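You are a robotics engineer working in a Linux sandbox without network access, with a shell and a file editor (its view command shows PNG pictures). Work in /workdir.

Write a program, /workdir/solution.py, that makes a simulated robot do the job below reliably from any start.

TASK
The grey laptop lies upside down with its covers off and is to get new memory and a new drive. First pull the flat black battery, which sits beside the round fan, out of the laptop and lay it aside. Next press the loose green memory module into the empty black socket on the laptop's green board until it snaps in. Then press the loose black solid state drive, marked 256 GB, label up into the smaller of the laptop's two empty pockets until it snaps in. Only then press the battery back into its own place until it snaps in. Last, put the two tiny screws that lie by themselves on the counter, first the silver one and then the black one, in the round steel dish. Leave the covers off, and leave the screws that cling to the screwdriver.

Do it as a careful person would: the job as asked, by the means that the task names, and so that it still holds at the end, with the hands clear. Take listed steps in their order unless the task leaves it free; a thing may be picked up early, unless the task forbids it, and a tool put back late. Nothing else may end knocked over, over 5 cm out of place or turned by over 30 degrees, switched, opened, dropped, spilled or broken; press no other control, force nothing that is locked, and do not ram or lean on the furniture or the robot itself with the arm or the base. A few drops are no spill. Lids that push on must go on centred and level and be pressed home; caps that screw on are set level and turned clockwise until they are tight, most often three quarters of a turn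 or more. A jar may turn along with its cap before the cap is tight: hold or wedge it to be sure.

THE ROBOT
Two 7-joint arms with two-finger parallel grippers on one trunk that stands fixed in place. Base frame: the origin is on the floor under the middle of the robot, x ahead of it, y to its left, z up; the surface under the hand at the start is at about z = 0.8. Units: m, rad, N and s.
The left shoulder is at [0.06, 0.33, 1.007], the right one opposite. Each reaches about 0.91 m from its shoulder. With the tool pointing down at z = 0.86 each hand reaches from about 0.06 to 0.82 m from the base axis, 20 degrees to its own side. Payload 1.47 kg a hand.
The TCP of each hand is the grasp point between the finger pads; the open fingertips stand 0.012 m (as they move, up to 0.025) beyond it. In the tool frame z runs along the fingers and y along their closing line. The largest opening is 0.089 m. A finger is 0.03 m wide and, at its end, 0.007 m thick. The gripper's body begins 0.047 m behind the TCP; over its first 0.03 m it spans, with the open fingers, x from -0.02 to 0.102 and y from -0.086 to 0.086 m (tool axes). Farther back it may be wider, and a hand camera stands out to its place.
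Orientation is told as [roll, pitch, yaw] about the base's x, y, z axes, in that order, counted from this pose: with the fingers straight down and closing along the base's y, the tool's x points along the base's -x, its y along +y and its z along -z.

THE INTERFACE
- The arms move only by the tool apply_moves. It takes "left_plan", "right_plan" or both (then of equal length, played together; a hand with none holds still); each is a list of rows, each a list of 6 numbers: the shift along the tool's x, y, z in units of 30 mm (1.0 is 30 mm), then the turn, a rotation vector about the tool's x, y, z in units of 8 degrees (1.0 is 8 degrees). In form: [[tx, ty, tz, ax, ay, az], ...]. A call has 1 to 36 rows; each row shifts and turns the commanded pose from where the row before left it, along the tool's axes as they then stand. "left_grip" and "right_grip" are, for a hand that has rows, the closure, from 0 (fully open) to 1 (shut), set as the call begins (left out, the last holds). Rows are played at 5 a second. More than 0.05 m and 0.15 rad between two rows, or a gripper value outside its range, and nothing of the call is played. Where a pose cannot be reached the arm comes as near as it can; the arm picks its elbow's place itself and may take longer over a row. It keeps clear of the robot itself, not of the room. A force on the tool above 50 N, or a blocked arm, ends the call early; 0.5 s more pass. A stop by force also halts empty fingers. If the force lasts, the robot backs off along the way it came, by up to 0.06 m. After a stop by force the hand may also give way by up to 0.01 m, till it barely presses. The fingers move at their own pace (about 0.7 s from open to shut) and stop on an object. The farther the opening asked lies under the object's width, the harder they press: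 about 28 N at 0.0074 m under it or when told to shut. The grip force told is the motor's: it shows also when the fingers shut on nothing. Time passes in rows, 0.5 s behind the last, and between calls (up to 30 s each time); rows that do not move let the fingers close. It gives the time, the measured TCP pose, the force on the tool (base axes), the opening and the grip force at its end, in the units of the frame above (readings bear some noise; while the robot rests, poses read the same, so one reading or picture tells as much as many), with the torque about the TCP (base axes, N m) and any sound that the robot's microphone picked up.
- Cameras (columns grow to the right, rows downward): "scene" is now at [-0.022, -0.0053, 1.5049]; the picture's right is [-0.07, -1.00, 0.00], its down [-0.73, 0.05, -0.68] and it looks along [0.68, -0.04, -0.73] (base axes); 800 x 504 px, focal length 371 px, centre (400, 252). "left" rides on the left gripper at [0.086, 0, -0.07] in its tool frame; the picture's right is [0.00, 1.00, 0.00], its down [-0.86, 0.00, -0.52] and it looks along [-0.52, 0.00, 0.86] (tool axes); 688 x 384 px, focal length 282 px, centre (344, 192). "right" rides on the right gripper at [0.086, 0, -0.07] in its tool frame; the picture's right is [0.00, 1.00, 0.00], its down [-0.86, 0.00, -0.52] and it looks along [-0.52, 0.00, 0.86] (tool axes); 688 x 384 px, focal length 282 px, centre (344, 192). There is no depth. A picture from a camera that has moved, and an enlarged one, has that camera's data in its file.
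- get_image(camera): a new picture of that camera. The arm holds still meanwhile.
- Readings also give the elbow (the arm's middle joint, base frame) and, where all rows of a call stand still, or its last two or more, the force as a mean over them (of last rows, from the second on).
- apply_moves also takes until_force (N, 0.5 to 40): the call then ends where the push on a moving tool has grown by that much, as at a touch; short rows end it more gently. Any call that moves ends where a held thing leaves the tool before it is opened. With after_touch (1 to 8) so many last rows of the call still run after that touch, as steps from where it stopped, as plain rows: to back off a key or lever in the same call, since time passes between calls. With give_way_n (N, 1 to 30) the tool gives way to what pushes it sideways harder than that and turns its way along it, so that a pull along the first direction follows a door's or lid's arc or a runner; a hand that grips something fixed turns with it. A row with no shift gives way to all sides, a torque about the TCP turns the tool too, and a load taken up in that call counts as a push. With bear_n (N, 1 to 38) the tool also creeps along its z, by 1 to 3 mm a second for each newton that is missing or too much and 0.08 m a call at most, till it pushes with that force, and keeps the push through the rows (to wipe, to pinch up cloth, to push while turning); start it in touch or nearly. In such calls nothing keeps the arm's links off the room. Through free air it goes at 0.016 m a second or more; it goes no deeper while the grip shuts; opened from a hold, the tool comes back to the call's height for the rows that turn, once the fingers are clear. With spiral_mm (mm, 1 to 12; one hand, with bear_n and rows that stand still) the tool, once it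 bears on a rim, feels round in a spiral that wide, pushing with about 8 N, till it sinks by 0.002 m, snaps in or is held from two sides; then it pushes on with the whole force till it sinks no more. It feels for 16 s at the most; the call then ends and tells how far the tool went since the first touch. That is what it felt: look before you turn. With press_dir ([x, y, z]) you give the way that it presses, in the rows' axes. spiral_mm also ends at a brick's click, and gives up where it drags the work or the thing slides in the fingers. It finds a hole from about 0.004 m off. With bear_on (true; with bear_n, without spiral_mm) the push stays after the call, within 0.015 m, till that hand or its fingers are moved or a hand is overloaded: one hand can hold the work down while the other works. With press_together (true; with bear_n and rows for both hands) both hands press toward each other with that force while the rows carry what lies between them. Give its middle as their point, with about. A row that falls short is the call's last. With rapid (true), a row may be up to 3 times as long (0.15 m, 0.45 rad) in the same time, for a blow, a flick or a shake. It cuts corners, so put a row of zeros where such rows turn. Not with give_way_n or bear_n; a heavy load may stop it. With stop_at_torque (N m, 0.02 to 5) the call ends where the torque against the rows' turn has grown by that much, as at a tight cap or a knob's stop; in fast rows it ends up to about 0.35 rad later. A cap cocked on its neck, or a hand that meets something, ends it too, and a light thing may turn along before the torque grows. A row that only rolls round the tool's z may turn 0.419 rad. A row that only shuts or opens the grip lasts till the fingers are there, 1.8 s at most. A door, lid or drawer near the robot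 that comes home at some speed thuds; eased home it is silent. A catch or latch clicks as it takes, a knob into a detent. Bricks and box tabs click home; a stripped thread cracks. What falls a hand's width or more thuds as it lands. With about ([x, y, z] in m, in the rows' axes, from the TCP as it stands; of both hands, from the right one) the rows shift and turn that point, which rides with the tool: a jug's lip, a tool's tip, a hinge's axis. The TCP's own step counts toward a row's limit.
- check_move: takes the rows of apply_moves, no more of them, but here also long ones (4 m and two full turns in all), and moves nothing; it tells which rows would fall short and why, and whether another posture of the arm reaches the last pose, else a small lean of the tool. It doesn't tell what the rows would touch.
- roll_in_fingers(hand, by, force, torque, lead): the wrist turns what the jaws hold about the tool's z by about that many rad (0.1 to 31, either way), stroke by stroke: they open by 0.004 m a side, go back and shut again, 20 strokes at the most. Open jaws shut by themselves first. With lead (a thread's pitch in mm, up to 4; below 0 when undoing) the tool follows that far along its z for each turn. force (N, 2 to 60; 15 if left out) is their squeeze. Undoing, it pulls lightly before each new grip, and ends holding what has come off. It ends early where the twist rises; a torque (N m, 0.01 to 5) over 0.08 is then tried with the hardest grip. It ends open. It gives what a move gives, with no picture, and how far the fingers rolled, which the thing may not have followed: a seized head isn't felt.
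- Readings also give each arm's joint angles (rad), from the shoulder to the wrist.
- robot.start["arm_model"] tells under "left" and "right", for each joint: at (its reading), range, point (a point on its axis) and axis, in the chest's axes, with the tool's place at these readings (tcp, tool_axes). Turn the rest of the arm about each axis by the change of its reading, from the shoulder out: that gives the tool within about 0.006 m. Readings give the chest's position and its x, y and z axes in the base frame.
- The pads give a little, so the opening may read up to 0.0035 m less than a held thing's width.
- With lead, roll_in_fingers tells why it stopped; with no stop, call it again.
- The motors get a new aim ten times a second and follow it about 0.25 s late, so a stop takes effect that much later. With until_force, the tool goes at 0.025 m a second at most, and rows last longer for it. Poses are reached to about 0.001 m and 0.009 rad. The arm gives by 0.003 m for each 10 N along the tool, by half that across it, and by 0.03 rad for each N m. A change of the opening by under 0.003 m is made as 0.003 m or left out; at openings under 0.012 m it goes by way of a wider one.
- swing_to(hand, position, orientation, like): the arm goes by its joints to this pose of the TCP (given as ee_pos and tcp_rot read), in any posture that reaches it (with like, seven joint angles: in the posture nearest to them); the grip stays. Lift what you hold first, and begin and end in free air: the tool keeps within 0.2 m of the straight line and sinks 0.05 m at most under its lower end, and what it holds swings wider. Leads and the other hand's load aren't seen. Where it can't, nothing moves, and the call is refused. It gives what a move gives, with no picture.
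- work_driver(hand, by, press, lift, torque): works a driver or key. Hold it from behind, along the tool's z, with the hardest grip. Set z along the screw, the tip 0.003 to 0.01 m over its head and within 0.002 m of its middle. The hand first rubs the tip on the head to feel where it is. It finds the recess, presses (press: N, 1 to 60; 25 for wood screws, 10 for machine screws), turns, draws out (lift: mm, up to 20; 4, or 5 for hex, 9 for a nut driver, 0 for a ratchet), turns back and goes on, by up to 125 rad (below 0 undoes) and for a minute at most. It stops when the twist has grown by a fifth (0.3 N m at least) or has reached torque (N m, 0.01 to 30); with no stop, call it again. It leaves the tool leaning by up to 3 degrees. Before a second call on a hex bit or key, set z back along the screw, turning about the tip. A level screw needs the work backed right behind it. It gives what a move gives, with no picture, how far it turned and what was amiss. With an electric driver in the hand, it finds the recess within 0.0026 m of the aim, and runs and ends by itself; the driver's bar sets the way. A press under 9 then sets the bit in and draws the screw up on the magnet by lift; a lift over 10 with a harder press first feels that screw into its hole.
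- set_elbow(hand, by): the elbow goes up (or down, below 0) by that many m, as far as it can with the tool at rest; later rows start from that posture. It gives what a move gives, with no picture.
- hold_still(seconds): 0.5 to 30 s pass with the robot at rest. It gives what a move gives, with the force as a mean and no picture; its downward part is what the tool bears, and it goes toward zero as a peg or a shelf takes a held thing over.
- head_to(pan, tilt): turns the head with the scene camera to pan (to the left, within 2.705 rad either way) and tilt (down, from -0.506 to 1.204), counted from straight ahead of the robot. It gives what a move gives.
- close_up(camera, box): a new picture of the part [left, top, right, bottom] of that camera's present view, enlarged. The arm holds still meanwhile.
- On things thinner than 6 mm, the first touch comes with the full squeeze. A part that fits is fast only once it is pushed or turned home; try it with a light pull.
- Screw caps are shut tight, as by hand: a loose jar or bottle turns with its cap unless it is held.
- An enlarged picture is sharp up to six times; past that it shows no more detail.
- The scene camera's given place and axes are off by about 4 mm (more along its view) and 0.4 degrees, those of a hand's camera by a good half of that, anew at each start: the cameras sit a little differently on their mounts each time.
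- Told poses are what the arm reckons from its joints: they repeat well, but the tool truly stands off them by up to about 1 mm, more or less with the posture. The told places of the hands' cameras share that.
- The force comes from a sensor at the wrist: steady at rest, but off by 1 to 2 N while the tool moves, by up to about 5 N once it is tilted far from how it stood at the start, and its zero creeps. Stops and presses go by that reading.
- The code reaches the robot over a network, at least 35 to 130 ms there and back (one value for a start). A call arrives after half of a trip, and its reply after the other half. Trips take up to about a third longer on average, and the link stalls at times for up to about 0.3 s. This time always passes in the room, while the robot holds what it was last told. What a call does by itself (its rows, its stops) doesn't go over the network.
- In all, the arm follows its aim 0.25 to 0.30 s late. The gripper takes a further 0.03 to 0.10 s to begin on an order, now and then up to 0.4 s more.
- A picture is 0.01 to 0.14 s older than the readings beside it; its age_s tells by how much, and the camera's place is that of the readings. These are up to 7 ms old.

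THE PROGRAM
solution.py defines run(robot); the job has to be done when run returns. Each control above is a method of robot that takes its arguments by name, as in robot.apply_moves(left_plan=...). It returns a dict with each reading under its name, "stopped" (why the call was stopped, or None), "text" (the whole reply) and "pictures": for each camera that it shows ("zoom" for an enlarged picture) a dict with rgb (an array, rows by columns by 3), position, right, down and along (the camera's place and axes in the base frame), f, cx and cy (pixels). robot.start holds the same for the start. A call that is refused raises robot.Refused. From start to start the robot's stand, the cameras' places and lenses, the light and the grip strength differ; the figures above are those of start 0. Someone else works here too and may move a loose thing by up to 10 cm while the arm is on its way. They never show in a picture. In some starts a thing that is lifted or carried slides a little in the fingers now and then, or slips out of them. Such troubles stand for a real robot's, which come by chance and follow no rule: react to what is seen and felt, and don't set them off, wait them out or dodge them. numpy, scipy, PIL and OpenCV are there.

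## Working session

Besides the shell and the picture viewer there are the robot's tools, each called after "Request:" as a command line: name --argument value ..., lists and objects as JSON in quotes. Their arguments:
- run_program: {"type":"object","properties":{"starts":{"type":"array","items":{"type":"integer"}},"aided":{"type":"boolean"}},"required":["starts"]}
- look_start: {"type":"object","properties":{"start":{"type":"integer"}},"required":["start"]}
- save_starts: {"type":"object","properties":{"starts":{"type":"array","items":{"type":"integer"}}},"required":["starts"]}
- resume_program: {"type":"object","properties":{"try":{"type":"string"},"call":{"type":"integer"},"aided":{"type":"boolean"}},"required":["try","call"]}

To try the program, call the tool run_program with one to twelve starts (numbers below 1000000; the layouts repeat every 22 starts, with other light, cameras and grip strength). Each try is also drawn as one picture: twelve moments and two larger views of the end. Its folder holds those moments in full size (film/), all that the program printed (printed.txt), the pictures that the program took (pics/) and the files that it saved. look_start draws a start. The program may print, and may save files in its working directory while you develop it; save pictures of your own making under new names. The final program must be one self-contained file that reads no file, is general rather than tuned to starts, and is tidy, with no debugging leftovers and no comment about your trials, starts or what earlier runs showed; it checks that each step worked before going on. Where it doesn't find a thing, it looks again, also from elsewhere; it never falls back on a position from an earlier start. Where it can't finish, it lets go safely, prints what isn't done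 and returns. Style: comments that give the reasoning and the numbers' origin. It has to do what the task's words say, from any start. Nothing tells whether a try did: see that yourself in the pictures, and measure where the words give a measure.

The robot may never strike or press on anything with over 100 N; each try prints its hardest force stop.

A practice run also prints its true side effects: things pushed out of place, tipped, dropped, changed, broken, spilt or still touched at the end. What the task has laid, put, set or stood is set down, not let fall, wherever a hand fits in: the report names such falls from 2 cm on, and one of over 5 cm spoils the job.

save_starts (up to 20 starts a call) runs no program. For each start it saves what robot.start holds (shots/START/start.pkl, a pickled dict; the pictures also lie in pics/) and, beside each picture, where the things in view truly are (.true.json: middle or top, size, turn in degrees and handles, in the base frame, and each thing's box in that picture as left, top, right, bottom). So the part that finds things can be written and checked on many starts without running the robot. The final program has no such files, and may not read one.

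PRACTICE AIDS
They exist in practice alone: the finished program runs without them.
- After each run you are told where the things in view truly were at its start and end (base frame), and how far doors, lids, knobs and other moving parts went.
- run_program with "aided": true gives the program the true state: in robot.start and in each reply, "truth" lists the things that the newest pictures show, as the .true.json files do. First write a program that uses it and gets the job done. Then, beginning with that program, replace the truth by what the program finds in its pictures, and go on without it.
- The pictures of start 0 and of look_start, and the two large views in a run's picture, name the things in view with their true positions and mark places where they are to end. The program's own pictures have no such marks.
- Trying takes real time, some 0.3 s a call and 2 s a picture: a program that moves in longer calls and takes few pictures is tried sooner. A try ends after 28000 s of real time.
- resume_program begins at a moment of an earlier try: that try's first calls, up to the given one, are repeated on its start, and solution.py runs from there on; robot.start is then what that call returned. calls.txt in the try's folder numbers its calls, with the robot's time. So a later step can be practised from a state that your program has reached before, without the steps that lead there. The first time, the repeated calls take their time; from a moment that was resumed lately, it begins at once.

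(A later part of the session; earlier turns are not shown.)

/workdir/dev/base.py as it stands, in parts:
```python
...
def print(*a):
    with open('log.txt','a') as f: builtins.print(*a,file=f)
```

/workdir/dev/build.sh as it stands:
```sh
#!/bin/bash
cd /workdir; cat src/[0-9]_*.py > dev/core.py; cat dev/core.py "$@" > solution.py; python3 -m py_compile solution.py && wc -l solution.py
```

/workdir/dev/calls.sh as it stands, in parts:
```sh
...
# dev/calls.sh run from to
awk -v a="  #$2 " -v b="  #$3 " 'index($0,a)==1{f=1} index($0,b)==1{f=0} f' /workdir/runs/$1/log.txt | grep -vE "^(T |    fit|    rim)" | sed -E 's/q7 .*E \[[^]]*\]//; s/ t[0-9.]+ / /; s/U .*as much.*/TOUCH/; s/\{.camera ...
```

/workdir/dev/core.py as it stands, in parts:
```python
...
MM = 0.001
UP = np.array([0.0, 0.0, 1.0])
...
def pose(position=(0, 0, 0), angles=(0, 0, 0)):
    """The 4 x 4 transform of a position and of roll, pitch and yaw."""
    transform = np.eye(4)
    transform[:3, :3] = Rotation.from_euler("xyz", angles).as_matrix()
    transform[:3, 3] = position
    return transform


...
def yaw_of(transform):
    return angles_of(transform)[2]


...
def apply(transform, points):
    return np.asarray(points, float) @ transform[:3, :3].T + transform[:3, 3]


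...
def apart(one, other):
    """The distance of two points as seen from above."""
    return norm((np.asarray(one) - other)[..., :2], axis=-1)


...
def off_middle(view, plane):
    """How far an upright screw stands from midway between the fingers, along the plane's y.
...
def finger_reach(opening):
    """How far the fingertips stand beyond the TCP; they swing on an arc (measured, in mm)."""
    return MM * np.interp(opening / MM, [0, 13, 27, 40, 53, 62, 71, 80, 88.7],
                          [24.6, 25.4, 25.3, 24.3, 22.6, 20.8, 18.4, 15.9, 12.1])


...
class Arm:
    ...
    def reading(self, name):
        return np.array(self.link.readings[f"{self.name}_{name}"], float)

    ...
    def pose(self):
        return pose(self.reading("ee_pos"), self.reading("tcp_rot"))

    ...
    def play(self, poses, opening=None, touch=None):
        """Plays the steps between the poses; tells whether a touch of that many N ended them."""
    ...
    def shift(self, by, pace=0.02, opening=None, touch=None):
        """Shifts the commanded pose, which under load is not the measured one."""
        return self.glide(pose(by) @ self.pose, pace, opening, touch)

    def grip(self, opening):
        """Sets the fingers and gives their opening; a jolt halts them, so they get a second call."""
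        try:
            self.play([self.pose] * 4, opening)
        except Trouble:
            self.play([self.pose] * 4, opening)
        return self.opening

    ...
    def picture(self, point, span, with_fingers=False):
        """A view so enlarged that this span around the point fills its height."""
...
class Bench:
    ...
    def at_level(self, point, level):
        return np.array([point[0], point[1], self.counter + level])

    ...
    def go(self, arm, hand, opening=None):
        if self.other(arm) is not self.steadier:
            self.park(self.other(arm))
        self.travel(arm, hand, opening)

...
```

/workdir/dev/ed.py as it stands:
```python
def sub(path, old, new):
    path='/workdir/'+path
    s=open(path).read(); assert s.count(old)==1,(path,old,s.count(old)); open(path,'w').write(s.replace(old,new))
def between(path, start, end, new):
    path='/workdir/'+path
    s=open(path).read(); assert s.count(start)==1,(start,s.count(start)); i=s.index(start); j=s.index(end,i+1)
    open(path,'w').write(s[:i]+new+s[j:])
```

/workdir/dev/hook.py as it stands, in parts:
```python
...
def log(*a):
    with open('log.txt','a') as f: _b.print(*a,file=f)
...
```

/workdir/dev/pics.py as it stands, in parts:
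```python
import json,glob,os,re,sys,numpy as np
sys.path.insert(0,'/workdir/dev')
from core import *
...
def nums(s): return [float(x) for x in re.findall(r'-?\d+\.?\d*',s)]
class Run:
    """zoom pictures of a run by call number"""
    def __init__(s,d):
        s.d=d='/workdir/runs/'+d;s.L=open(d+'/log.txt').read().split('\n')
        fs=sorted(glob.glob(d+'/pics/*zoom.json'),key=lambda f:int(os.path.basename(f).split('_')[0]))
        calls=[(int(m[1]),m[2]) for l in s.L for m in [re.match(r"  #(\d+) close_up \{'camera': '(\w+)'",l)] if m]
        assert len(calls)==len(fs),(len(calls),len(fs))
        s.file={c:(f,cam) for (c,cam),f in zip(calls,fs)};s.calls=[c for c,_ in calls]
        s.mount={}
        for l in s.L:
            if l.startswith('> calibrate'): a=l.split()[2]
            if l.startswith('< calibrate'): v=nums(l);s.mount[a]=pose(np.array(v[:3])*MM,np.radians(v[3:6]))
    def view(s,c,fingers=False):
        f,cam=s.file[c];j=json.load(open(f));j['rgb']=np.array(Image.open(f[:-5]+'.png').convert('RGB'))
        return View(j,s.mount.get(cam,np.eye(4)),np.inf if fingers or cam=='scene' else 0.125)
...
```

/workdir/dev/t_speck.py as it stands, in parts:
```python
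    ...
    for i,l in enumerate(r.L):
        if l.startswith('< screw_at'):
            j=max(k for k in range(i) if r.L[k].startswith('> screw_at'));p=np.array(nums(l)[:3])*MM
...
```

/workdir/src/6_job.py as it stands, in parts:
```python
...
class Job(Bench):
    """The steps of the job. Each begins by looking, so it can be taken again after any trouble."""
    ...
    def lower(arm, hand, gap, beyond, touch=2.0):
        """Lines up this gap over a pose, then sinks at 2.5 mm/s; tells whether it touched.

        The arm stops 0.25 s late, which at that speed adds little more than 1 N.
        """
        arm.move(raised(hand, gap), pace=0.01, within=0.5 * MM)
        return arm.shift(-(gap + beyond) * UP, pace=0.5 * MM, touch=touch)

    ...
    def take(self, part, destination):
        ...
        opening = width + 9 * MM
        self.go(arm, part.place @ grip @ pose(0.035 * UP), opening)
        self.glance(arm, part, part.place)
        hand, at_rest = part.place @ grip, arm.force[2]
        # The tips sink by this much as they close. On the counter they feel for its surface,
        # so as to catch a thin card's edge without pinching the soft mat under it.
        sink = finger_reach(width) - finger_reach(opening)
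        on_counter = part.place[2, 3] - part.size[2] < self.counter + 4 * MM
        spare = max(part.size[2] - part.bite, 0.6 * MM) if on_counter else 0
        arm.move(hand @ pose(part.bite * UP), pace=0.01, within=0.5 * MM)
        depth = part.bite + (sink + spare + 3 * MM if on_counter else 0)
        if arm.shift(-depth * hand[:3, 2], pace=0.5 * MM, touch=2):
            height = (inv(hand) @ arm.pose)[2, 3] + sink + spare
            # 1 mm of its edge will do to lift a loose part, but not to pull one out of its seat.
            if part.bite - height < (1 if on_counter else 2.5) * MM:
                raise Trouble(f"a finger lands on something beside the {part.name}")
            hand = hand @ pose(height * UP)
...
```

View /tmp/a.png

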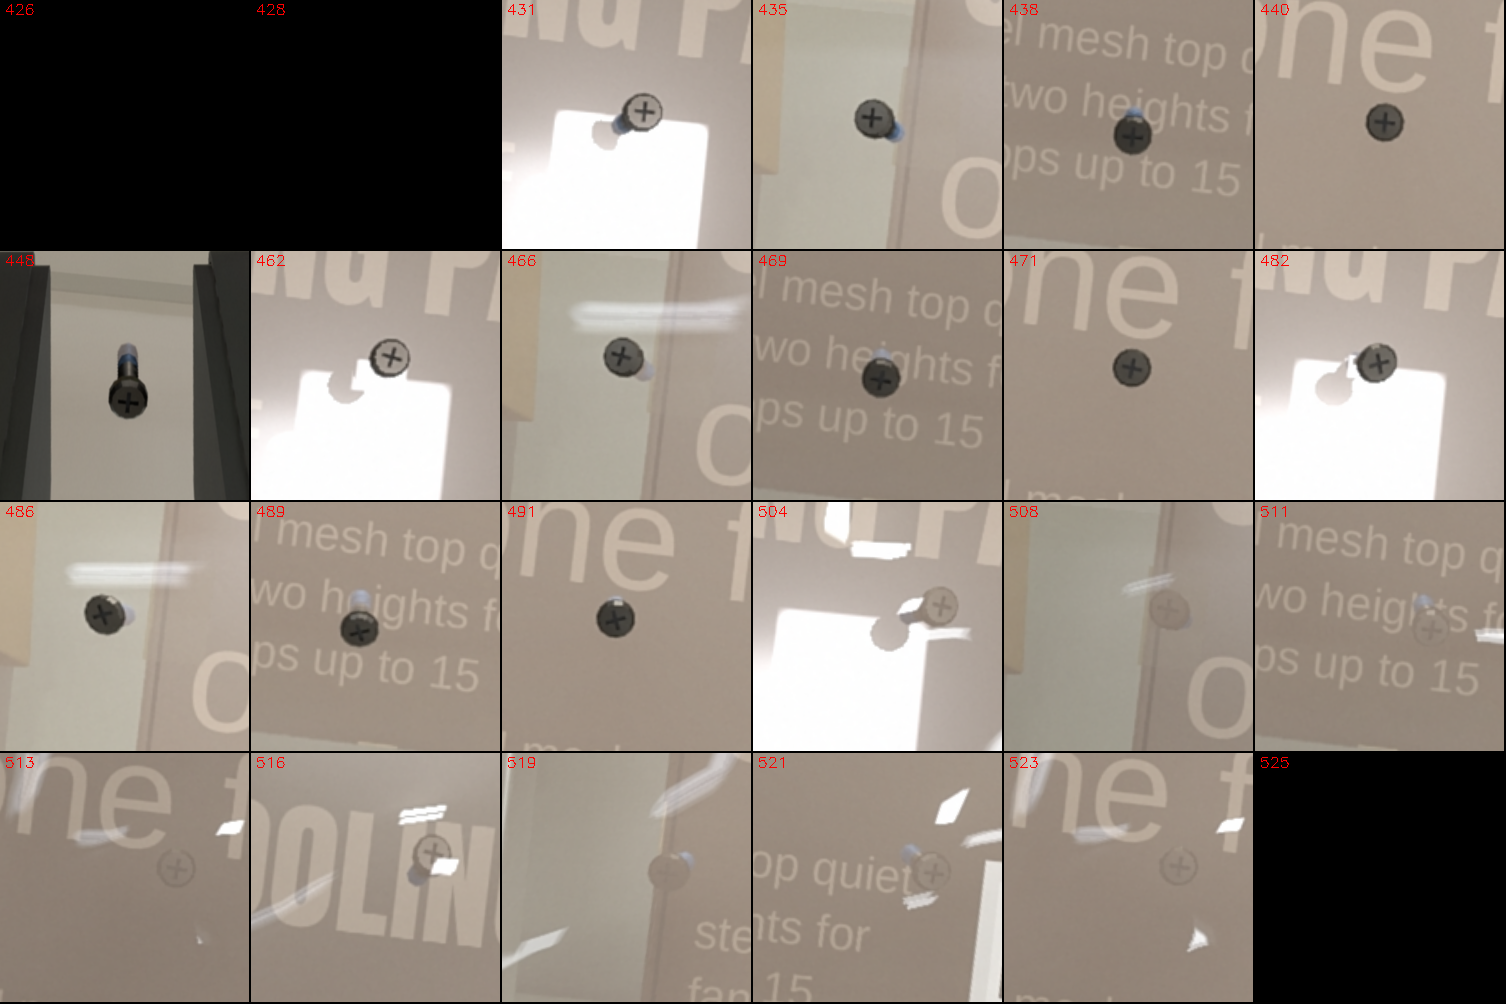

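```bash
cd /workdir && cat dev/tails/pinch3.py; cat > /tmp/s.py <<'E'
import sys,glob,re;sys.path.insert(0,'/workdir/dev')
from pics import *
for d in sorted(glob.glob('/workdir/runs/02[245]_*')):
    L=open(d+'/log.txt').read().split('\n');R=Run(d.split('/')[-1])
    for i in [k for k,l in enumerate(L) if l.startswith('> pinch')]:
        rows=[];cu=None
        for l in L[i+1:]:
            if l.startswith('>') or l.startswith('!'): break
            if 'close_up' in l: cu=int(nums(l)[0])
            if re.match(r'  #\d+ r n',l):
                v=nums(l);rows.append((v[3:6],v[6:9],v[9:12],v[12],' U ' in l))
        if not any(r[4] for r in rows) or cu is None: continue
        u=next(k for k,r in enumerate(rows) if r[4]);g=next(k for k,r in enumerate(rows) if k>u and r[3]<12)
        T=lambda r:apply(pose(np.array(r[0])*MM,np.radians(r[1])),-finger_reach(r[3]*MM)*UP)
        sp=np.array(nums([l for l in L[:i] if l.startswith('< screw_at')][-1])[3:6])*MM if any(l.startswith('< screw_at') for l in L[:i]) else T(rows[u])+MM*UP
        pl=pose(sp,(0,0,np.radians(rows[u][1][2])));o=off_middle(R.view(cu,fingers=True),pl)
        res=o-(T(rows[g-1])-T(rows[u]))@pl[:3,1] if o is not None else np.nan
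        print(d[-3:],'touch',rows[u][0][2],'pre',rows[g-1][0][2],'n',g-u-1,'res %.2f'%(res*1e3),'rp',rows[g-1][1][:2],'after',np.round(np.subtract(rows[g][0],rows[g-1][0]),1),rows[g][2],rows[g][3],rows[g+1][3])
E
python3 /tmp/s.py
```

```text
def screws(reply): return [t for t in reply['truth'] if t['name']=='laptop screw']
def guarded(f):
    try: f();return ''
    except Trouble as t:
        t=str(t); return 'STOP'+t.split('limit at ')[1].split(' ')[0] if 'limit' in t else t[:30]
def run(robot):
    job=Job(robot);rng=np.random.default_rng(int(np.asarray(robot.start['pictures']['scene']['rgb'],np.int64).sum()))
    lap=[t for t in robot.start['truth'] if t['name']=='laptop'][0]['centre']
    off=np.array(lap)-(0.454,0.027,0.816);off[2]=0
    arm=job.arms[0];p=np.array([.570,-.240,.8035])+off;s=Screw(p,0)
    job.go(arm,pose(p+.06*UP,(0,0,np.pi+.087)),.017)
    for k in range(7):
        side=rng.uniform(-1.5,1.5);tgt=rng.choice([0,3.2]) if k else 0
        hand=pose(job.at_level(p,finger_reach(.017)),(0,0,np.pi+.087))@pose((0,side*MM,0))
        e0=guarded(lambda:job.lower(arm,hand,.006 if k else .01,.004));z0=arm.tips[2];n0=job.link.n
        e0+=guarded(lambda:job.centre_on(arm,s));n=job.link.n-n0;z1=arm.tips[2]
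        y=off_middle(arm.picture(p,.03,True),pose(p,(0,0,yaw_of(arm.pose))))
        e1=guarded(lambda:arm.grip(tgt*MM));w=arm.opening;F=arm.force;z=arm.tips[2]
        e2=guarded(lambda:arm.grip(.017))
        y2=off_middle(arm.picture(p,.03,True),pose(p,(0,0,yaw_of(arm.pose))))
        t=[t for t in screws(job.link.readings) if apart(t['centre'],p)<0.1]
        log(f"R k{k} n{n} y{y*1e3:+.2f}>{y2*1e3:+.2f} z{z0*1e3:.1f} {z1*1e3:.1f} {z*1000:.1f} tgt{tgt} w{w*1000:.1f} Fz{F[2]} {e0},{e1},{e2} -> {t and t[0]['tilt']}")
        if not t or t[0]['tilt']>30: break
        p[:2]=t[0]['centre'][:2];arm.shift(.004*UP)
123 touch 827.2 pre 827.9 n 1 res -0.29 rp [0.0, 0.0] after [ 0.  -0.1 -0.1] [0.0, -0.5, -0.1] 4.6 4.6
124 touch 827.5 pre 827.9 n 6 res 0.40 rp [-0.4, 0.2] after [ 0.  -0.1 -0.1] [0.1, 0.1, 0.2] 4.3 4.3
125 touch 827.5 pre 827.8 n 1 res -0.09 rp [-0.1, 0.0] after [-0.1  0.2  0. ] [0.3, -0.1, 0.3] 4.3 4.3
126 touch 827.6 pre 828.7 n 2 res 0.03 rp [0.1, 0.1] after [ 0.  -0.1  0.1] [-0.1, 0.0, -0.2] 4.4 4.4
127 touch 827.9 pre 829.2 n 5 res 0.04 rp [0.3, -0.4] after [0. 0. 0.] [0.2, -0.1, 0.2] 4.4 4.4
128 touch 826.7 pre 826.9 n 8 res 0.40 rp [-0.1, 0.4] after [0. 0. 0.] [-0.2, 0.0, 0.0] 4.4 4.4
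129 touch 827.8 pre 828.1 n 4 res -0.38 rp [-0.1, 0.1] after [0. 0. 0.] [-0.1, -0.1, 0.0] 4.6 4.6
130 touch 826.9 pre 827.6 n 1 res -0.31 rp [0.0, -0.3] after [0.  0.  0.1] [-0.1, 0.3, 0.1] 4.4 4.4
131 touch 827.8 pre 828.5 n 1 res 0.01 rp [0.2, 0.3] after [0.  0.  0.1] [0.0, 0.3, 0.4] 4.4 4.4
132 touch 827.3 pre 827.5 n 5 res -0.30 rp [-0.2, 0.1] after [ 0.  -0.1  0. ] [-0.3, -0.1, 0.0] 4.4 4.4
133 touch 827.7 pre 828.4 n 1 res -0.03 rp [0.1, 0.3] after [ 0.  -0.4  0. ] [-0.1, 0.3, -0.1] 4.3 4.3
134 touch 826.4 pre 827.5 n 1 res -0.11 rp [0.0, 0.1] after [0.1 0.  0.1] [0.1, 0.2, -0.1] 4.4 4.4
147 touch 827.3 pre 828.3 n 1 res 0.32 rp [-0.2, 0.1] after [ 0.   0.  -0.1] [0.4, 0.6, 0.3] 4.3 4.3
148 touch 827.3 pre 828.4 n 2 res -0.25 rp [-0.1, 0.0] after [ 0.  -0.1  0. ] [0.2, -0.3, -0.2] 4.6 4.6
149 touch 827.7 pre 829.1 n 3 res 0.25 rp [-0.3, 0.2] after [-0.1 -0.1 -0.8] [0.0, -0.2, 0.2] 4.3 4.3
150 touch 827.5 pre 828.2 n 1 res 0.20 rp [-0.2, 0.3] after [ 0.3  0.3 -0.4] [0.1, 0.2, 0.3] 4.4 4.4
151 touch 827.5 pre 827.6 n 1 res -0.19 rp [-0.1, 0.2] after [ 0.   0.  -0.1] [0.6, -0.7, 0.4] 4.3 4.3
152 touch 827.8 pre 828.2 n 4 res 0.30 rp [-0.1, 0.0] after [0. 0. 0.] [1.1, 0.4, -1.1] 4.3 4.3
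153 touch 827.8 pre 828.7 n 2 res -0.17 rp [-0.3, -0.4] after [ 0.  0. -1.] [-0.5, 0.2, 0.2] 4.5 4.5
154 touch 827.6 pre 828.4 n 5 res 0.32 rp [0.1, 0.3] after [ 0.1 -0.1  0. ] [0.3, 0.4, 0.0] 4.6 4.6
155 touch 827.3 pre 828.4 n 2 res -0.18 rp [-0.2, 0.0] after [0. 0. 0.] [0.8, 0.1, -0.6] 4.3 4.3
156 touch 827.6 pre 828.7 n 2 res -0.35 rp [0.1, 0.0] after [0. 0. 0.] [-0.3, -0.7, 0.5] 4.4 4.4
157 touch 827.4 pre 828.1 n 10 res -0.48 rp [0.0, 0.2] after [0.  0.1 0.9] [0.8, -1.1, -0.6] 4.5 4.5
158 touch 827.0 pre 828.0 n 1 res 0.12 rp [-0.2, 0.4] after [0.  0.1 0. ] [0.3, 0.3, -0.2] 4.4 4.4
159 touch 827.9 pre 829.3 n 6 res -0.33 rp [-0.3, 0.1] after [1.1 0.2 2.2] [-0.5, -0.4, -0.3] 0.0 0.0
160 touch 827.8 pre 828.6 n 1 res -0.04 rp [0.3, 0.1] after [0.  0.  0.1] [-1.1, 0.1, -0.1] 4.4 4.4
161 touch 826.8 pre 828.2 n 7 res -0.45 rp [0.0, -0.2] after [ 0.   0.1 -0.1] [0.5, 0.2, 0.6] 4.6 4.6
162 touch 827.2 pre 828.3 n 3 res -0.28 rp [0.2, 0.0] after [ 0.  -0.2  0. ] [0.4, 0.1, -0.1] 4.4 4.4
163 touch 827.7 pre 828.9 n 3 res 0.15 rp [-0.1, 0.2] after [ 0.1 -0.1  0. ] [-0.2, 0.5, -0.2] 4.6 4.6
164 touch 827.9 pre 829.0 n 4 res 0.39 rp [0.0, 0.1] after [ 0.   0.  -0.1] [0.1, 0.2, -0.1] 4.3 4.3
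165 touch 827.7 pre 827.9 n 2 res -0.05 rp [-0.2, 0.0] after [-0.1 -0.1  0. ] [-0.1, 0.2, 0.6] 4.4 4.4
166 touch 827.6 pre 827.8 n 1 res 0.25 rp [-0.3, 0.0] after [ 0.  -0.1 -0.1] [0.1, -0.1, -0.1] 4.3 4.3
167 touch 828.0 pre 829.1 n 1 res -0.03 rp [-0.1, 0.0] after [-0.1  0.2 -0.2] [-0.7, 0.0, 0.6] 4.5 4.5
168 touch 827.1 pre 827.4 n 2 res -0.25 rp [0.1, 0.1] after [0.1 0.  0. ] [0.9, 0.0, -0.4] 4.4 4.4
169 touch 827.7 pre 828.4 n 1 res -0.05 rp [-0.1, -0.2] after [ 0.  -0.1  0.1] [0.3, 0.0, 0.2] 4.4 4.4
170 touch 827.3 pre 828.1 n 1 res -0.20 rp [0.4, -0.1] after [ 0.1 -0.1  0.1] [0.0, 0.5, -0.1] 4.4 4.4
```

```bash
cd /workdir
for n in 163 164 166; do echo == $n; grep -m1 -B9 "take TROUBLE the fingers miss" runs/025_start$n/log.txt | grep -vE "^    fit|close_up" | sed -E 's/q7 .*E \[[^]]*\]//; s/ t[0-9.]+ / /' | tr -s ' ' | cut -c1-110; grep -m1 "< glance memory" runs/025_start$n/log.txt | cut -c1-90; done; for n in 151; do grep -m1 "< glance memory" runs/024_start$n/log.txt| cut -c1-90; done
```

```text
== 163
 #173 r n1 [ 445.5 -252.3 824.8] [ -0.1 -0.2 171.2] F [-0.4, 0.0, -0.2] w 76.3 
 #174 r n1 [ 445.1 -251.8 825.6] [ 0.3 -0.2 170.6] F [-0.1, 0.2, -0.3] w 76.3 
 #175 r n23 [ 446. -251.5 819.4] [ 0.3 -0.1 170.7] F [-0.5, -0.1, 0.6] w 76.3 U d): the force on the tool chan
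 #176 r n2 [ 445.8 -251.6 821.7] [ 0.2 0.4 171.2] F [-0.3, 0.3, -0.1] w 76.3 
 #177 r n1 [ 444.7 -252.6 822.4] [ -0.2 -0.2 171.2] F [-0.1, 0.3, -0.2] w 76.3 
 #178 r n1 [ 445.7 -251.5 822.6] [ -0.2 -0.2 171.2] F [-0.4, 0.2, -0.1] w 76.3 
 #179 r n3 [ 446.1 -251.2 825.2] [ 0.5 0.2 170.6] F [-0.4, 1.0, 1.9] w 59.5 ): the held thing left the tool; t
 #180 r n3 [ 446.1 -251.3 825.2] [ 0.5 0.2 170.6] F [-0.3, 0.9, 2.0] w 59.5 
 #181 r n3 [ 445.9 -251. 824.3] [ 0.5 0.2 170.6] F [-0.4, 0.4, -0.1] w 76.3 
! take TROUBLE the fingers miss the memory module
< glance memory module inhand [  2.4  -0.1 -49.8] [  -0.2    0.2 -179.6] seat [  43.  -216
== 164
 #175 r n1 [ 494.9 -252.4 826.9] [ 0.3 0.1 170.8] F [0.1, -0.2, 0.0] w 76.6 
 #176 r n1 [ 494.9 -251.3 825.5] [ 0.3 0.1 171.3] F [0.2, -0.2, 0.0] w 76.6 
 #177 r n1 [ 495.4 -251.8 825.6] [ -0.2 0. 170.8] F [0.1, -0.4, 0.1] w 76.6 
 #178 r n23 [ 495.3 -251.9 819.6] [ -0.1 0. 170.8] F [0.3, -0.4, 0.7] w 76.6 U d): the force on the tool chang
 #179 r n2 [ 495.3 -251.4 823. ] [ -0.2 0. 170.8] F [0.5, -0.3, 0.4] w 76.6 
 #180 r n1 [ 495.1 -252.8 821.6] [ -0.2 0. 171.3] F [0.1, -0.1, 0.1] w 76.6 
 #181 r n1 [ 495.1 -251.4 822.8] [ 0.3 0.1 170.8] F [0.1, -0.3, 0.0] w 76.6 
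 #182 r n3 [ 495.7 -250.4 826.1] [ 0.3 0. 170.9] F [1.2, 1.4, 4.5] w 60.1 
 #183 r n3 [ 495.9 -250.2 825.8] [ 0.4 -0.2 170.9] F [0.1, -0.1, -0.1] w 76.6 
! take TROUBLE the fingers miss the memory module
< glance memory module inhand [  2.4  -0.5 -50.9] [  -0.1    0.  -179.8] seat [  43.8 -217
== 166
 #181 r n4 [ 445.1 -252.6 825.5] [ -0.2 -0.1 170.9] F [0.1, -0.3, 0.3] w 76.4 
 #182 r n23 [ 446.1 -252.7 819.3] [ -0.1 0. 170.9] F [-0.2, -0.5, 1.0] w 76.4 U d): the force on the tool chan
 #183 r n2 [ 444.6 -252.8 821.5] [ -0.2 0. 170.9] F [-0.2, -0.3, 0.2] w 76.4 
 #184 r n1 [ 446. -251.9 822.8] [ 0.3 0. 171.5] F [0.1, -0.4, 0.0] w 76.4 
 #185 r n1 [ 444.9 -252. 822.6] [ 0.1 0. 170.6] F [0.1, -0.3, 0.2] w 76.4 
 #186 r n1 [ 445.7 -253.3 822.6] [ -0.4 -0.1 171.2] F [0.0, -0.5, 0.1] w 76.4 
 #187 r n3 [ 446.3 -254.4 826. ] [ -0.9 0. 171. ] F [0.2, -0.6, 0.7] w 59.9 ): the force on the tool passed it
 #188 r n3 [ 446.4 -254.6 826.1] [ -0.8 0. 171. ] F [0.1, -0.4, 0.6] w 59.9 
 #189 r n3 [ 446.4 -254.6 826.1] [ -0.8 0. 171. ] F [0.2, -0.4, 0.0] w 77.2 
! take TROUBLE the fingers miss the memory module
< glance memory module inhand [  1.9   0.4 -50.1] [   0.3   -0.  -179.9] seat [  43.6 -216
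< glance memory module inhand [  2.5   0.3 -49.6] [  -0.1    0.  -179.9] seat [  41.7 -218
```

```bash
cd /workdir && cat > /tmp/e.py <<'E'
import sys; sys.path.insert(0,'/workdir/dev')
from ed import *
sub('src/6_job.py',"spare = max(part.size[2] - part.bite, 0.6 * MM) if on_counter else 0","spare = max(part.size[2] - part.bite, 0) if on_counter else 0")
E
python3 /tmp/e.py
cat > dev/tails/pinch5.py <<'E'

def screws(reply): return [t for t in reply['truth'] if t['name']=='laptop screw']
def guarded(f):
    try: f();return ''
    except Trouble as t:
        t=str(t); return 'STOP'+t.split('limit at ')[1].split(' ')[0] if 'limit' in t else t[:30]
def centre(arm,p,h):
    plane=pose(p,(0,0,yaw_of(arm.pose)))
    offset,across=off_middle(arm.picture(p,0.03,with_fingers=True),plane),plane[:3,1]
    if offset is None: return np.nan
    aim=arm.tips+offset*across+h*MM*UP
    for near in np.linspace(0.3,0.7,16)*MM:
        aside,above=(aim-arm.tips)@across,(aim-arm.tips)@UP
        if abs(aside)<near and abs(above)<0.4*MM: break
        arm.shift(0.7*aside*across+0.7*above*UP)
    return aside*1e3
def run(robot):
    job=Job(robot);rng=np.random.default_rng(int(np.asarray(robot.start['pictures']['scene']['rgb'],np.int64).sum()))
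    lap=[t for t in robot.start['truth'] if t['name']=='laptop'][0]['centre']
    off=np.array(lap)-(0.454,0.027,0.816);off[2]=0
    arm=job.arms[0];p=np.array([.570,-.240,.8035])+off
    job.go(arm,pose(p+.06*UP,(0,0,np.pi+.087)),.017)
    first=rng.choice([0,3.3])
    for k,h in enumerate([0,0,1.5,1.5,2.0,2.0,2.5,2.5]):
        tgt=first if k%2==0 else 3.3-first
        hand=pose(job.at_level(p,finger_reach(.017)),(0,0,np.pi+.087))
        e0=guarded(lambda:job.lower(arm,hand,.006 if k else .01,.004));z0=arm.pose[2,3];n0=job.link.n
        res=centre(arm,p,h);n=job.link.n-n0;z1=arm.pose[2,3]
        e1=guarded(lambda:arm.play([arm.pose]*4,tgt*MM));w=arm.opening;F=arm.force;z=arm.pose[2,3];gf=arm.reading('gripper_force')
        if k==0: arm.picture(p,.03,True)
        e2=guarded(lambda:arm.play([arm.pose]*4,.017));arm.grip(.017)
        arm.picture(p,.03,True)
        t=[t for t in screws(job.link.readings) if apart(t['centre'],p)<0.1]
        log(f"R k{k} n{n} res{res:+.2f} touch{z0*1e3:.1f} h{(z1-z0)*1e3:+.1f} dz{(z-z1)*1000:+.1f} tgt{tgt:.1f} w{w*1000:.1f} g{gf:.0f} Fz{F[2]} {e0},{e1},{e2} -> {t and t[0]['tilt']}")
        if not t or t[0]['tilt']>30 or w<.0037: break
        p[:2]=t[0]['centre'][:2];arm.shift(.004*UP)
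E
dev/build.sh dev/hook.py dev/tails/pinch5.py
```

```text
1444 solution.py
```

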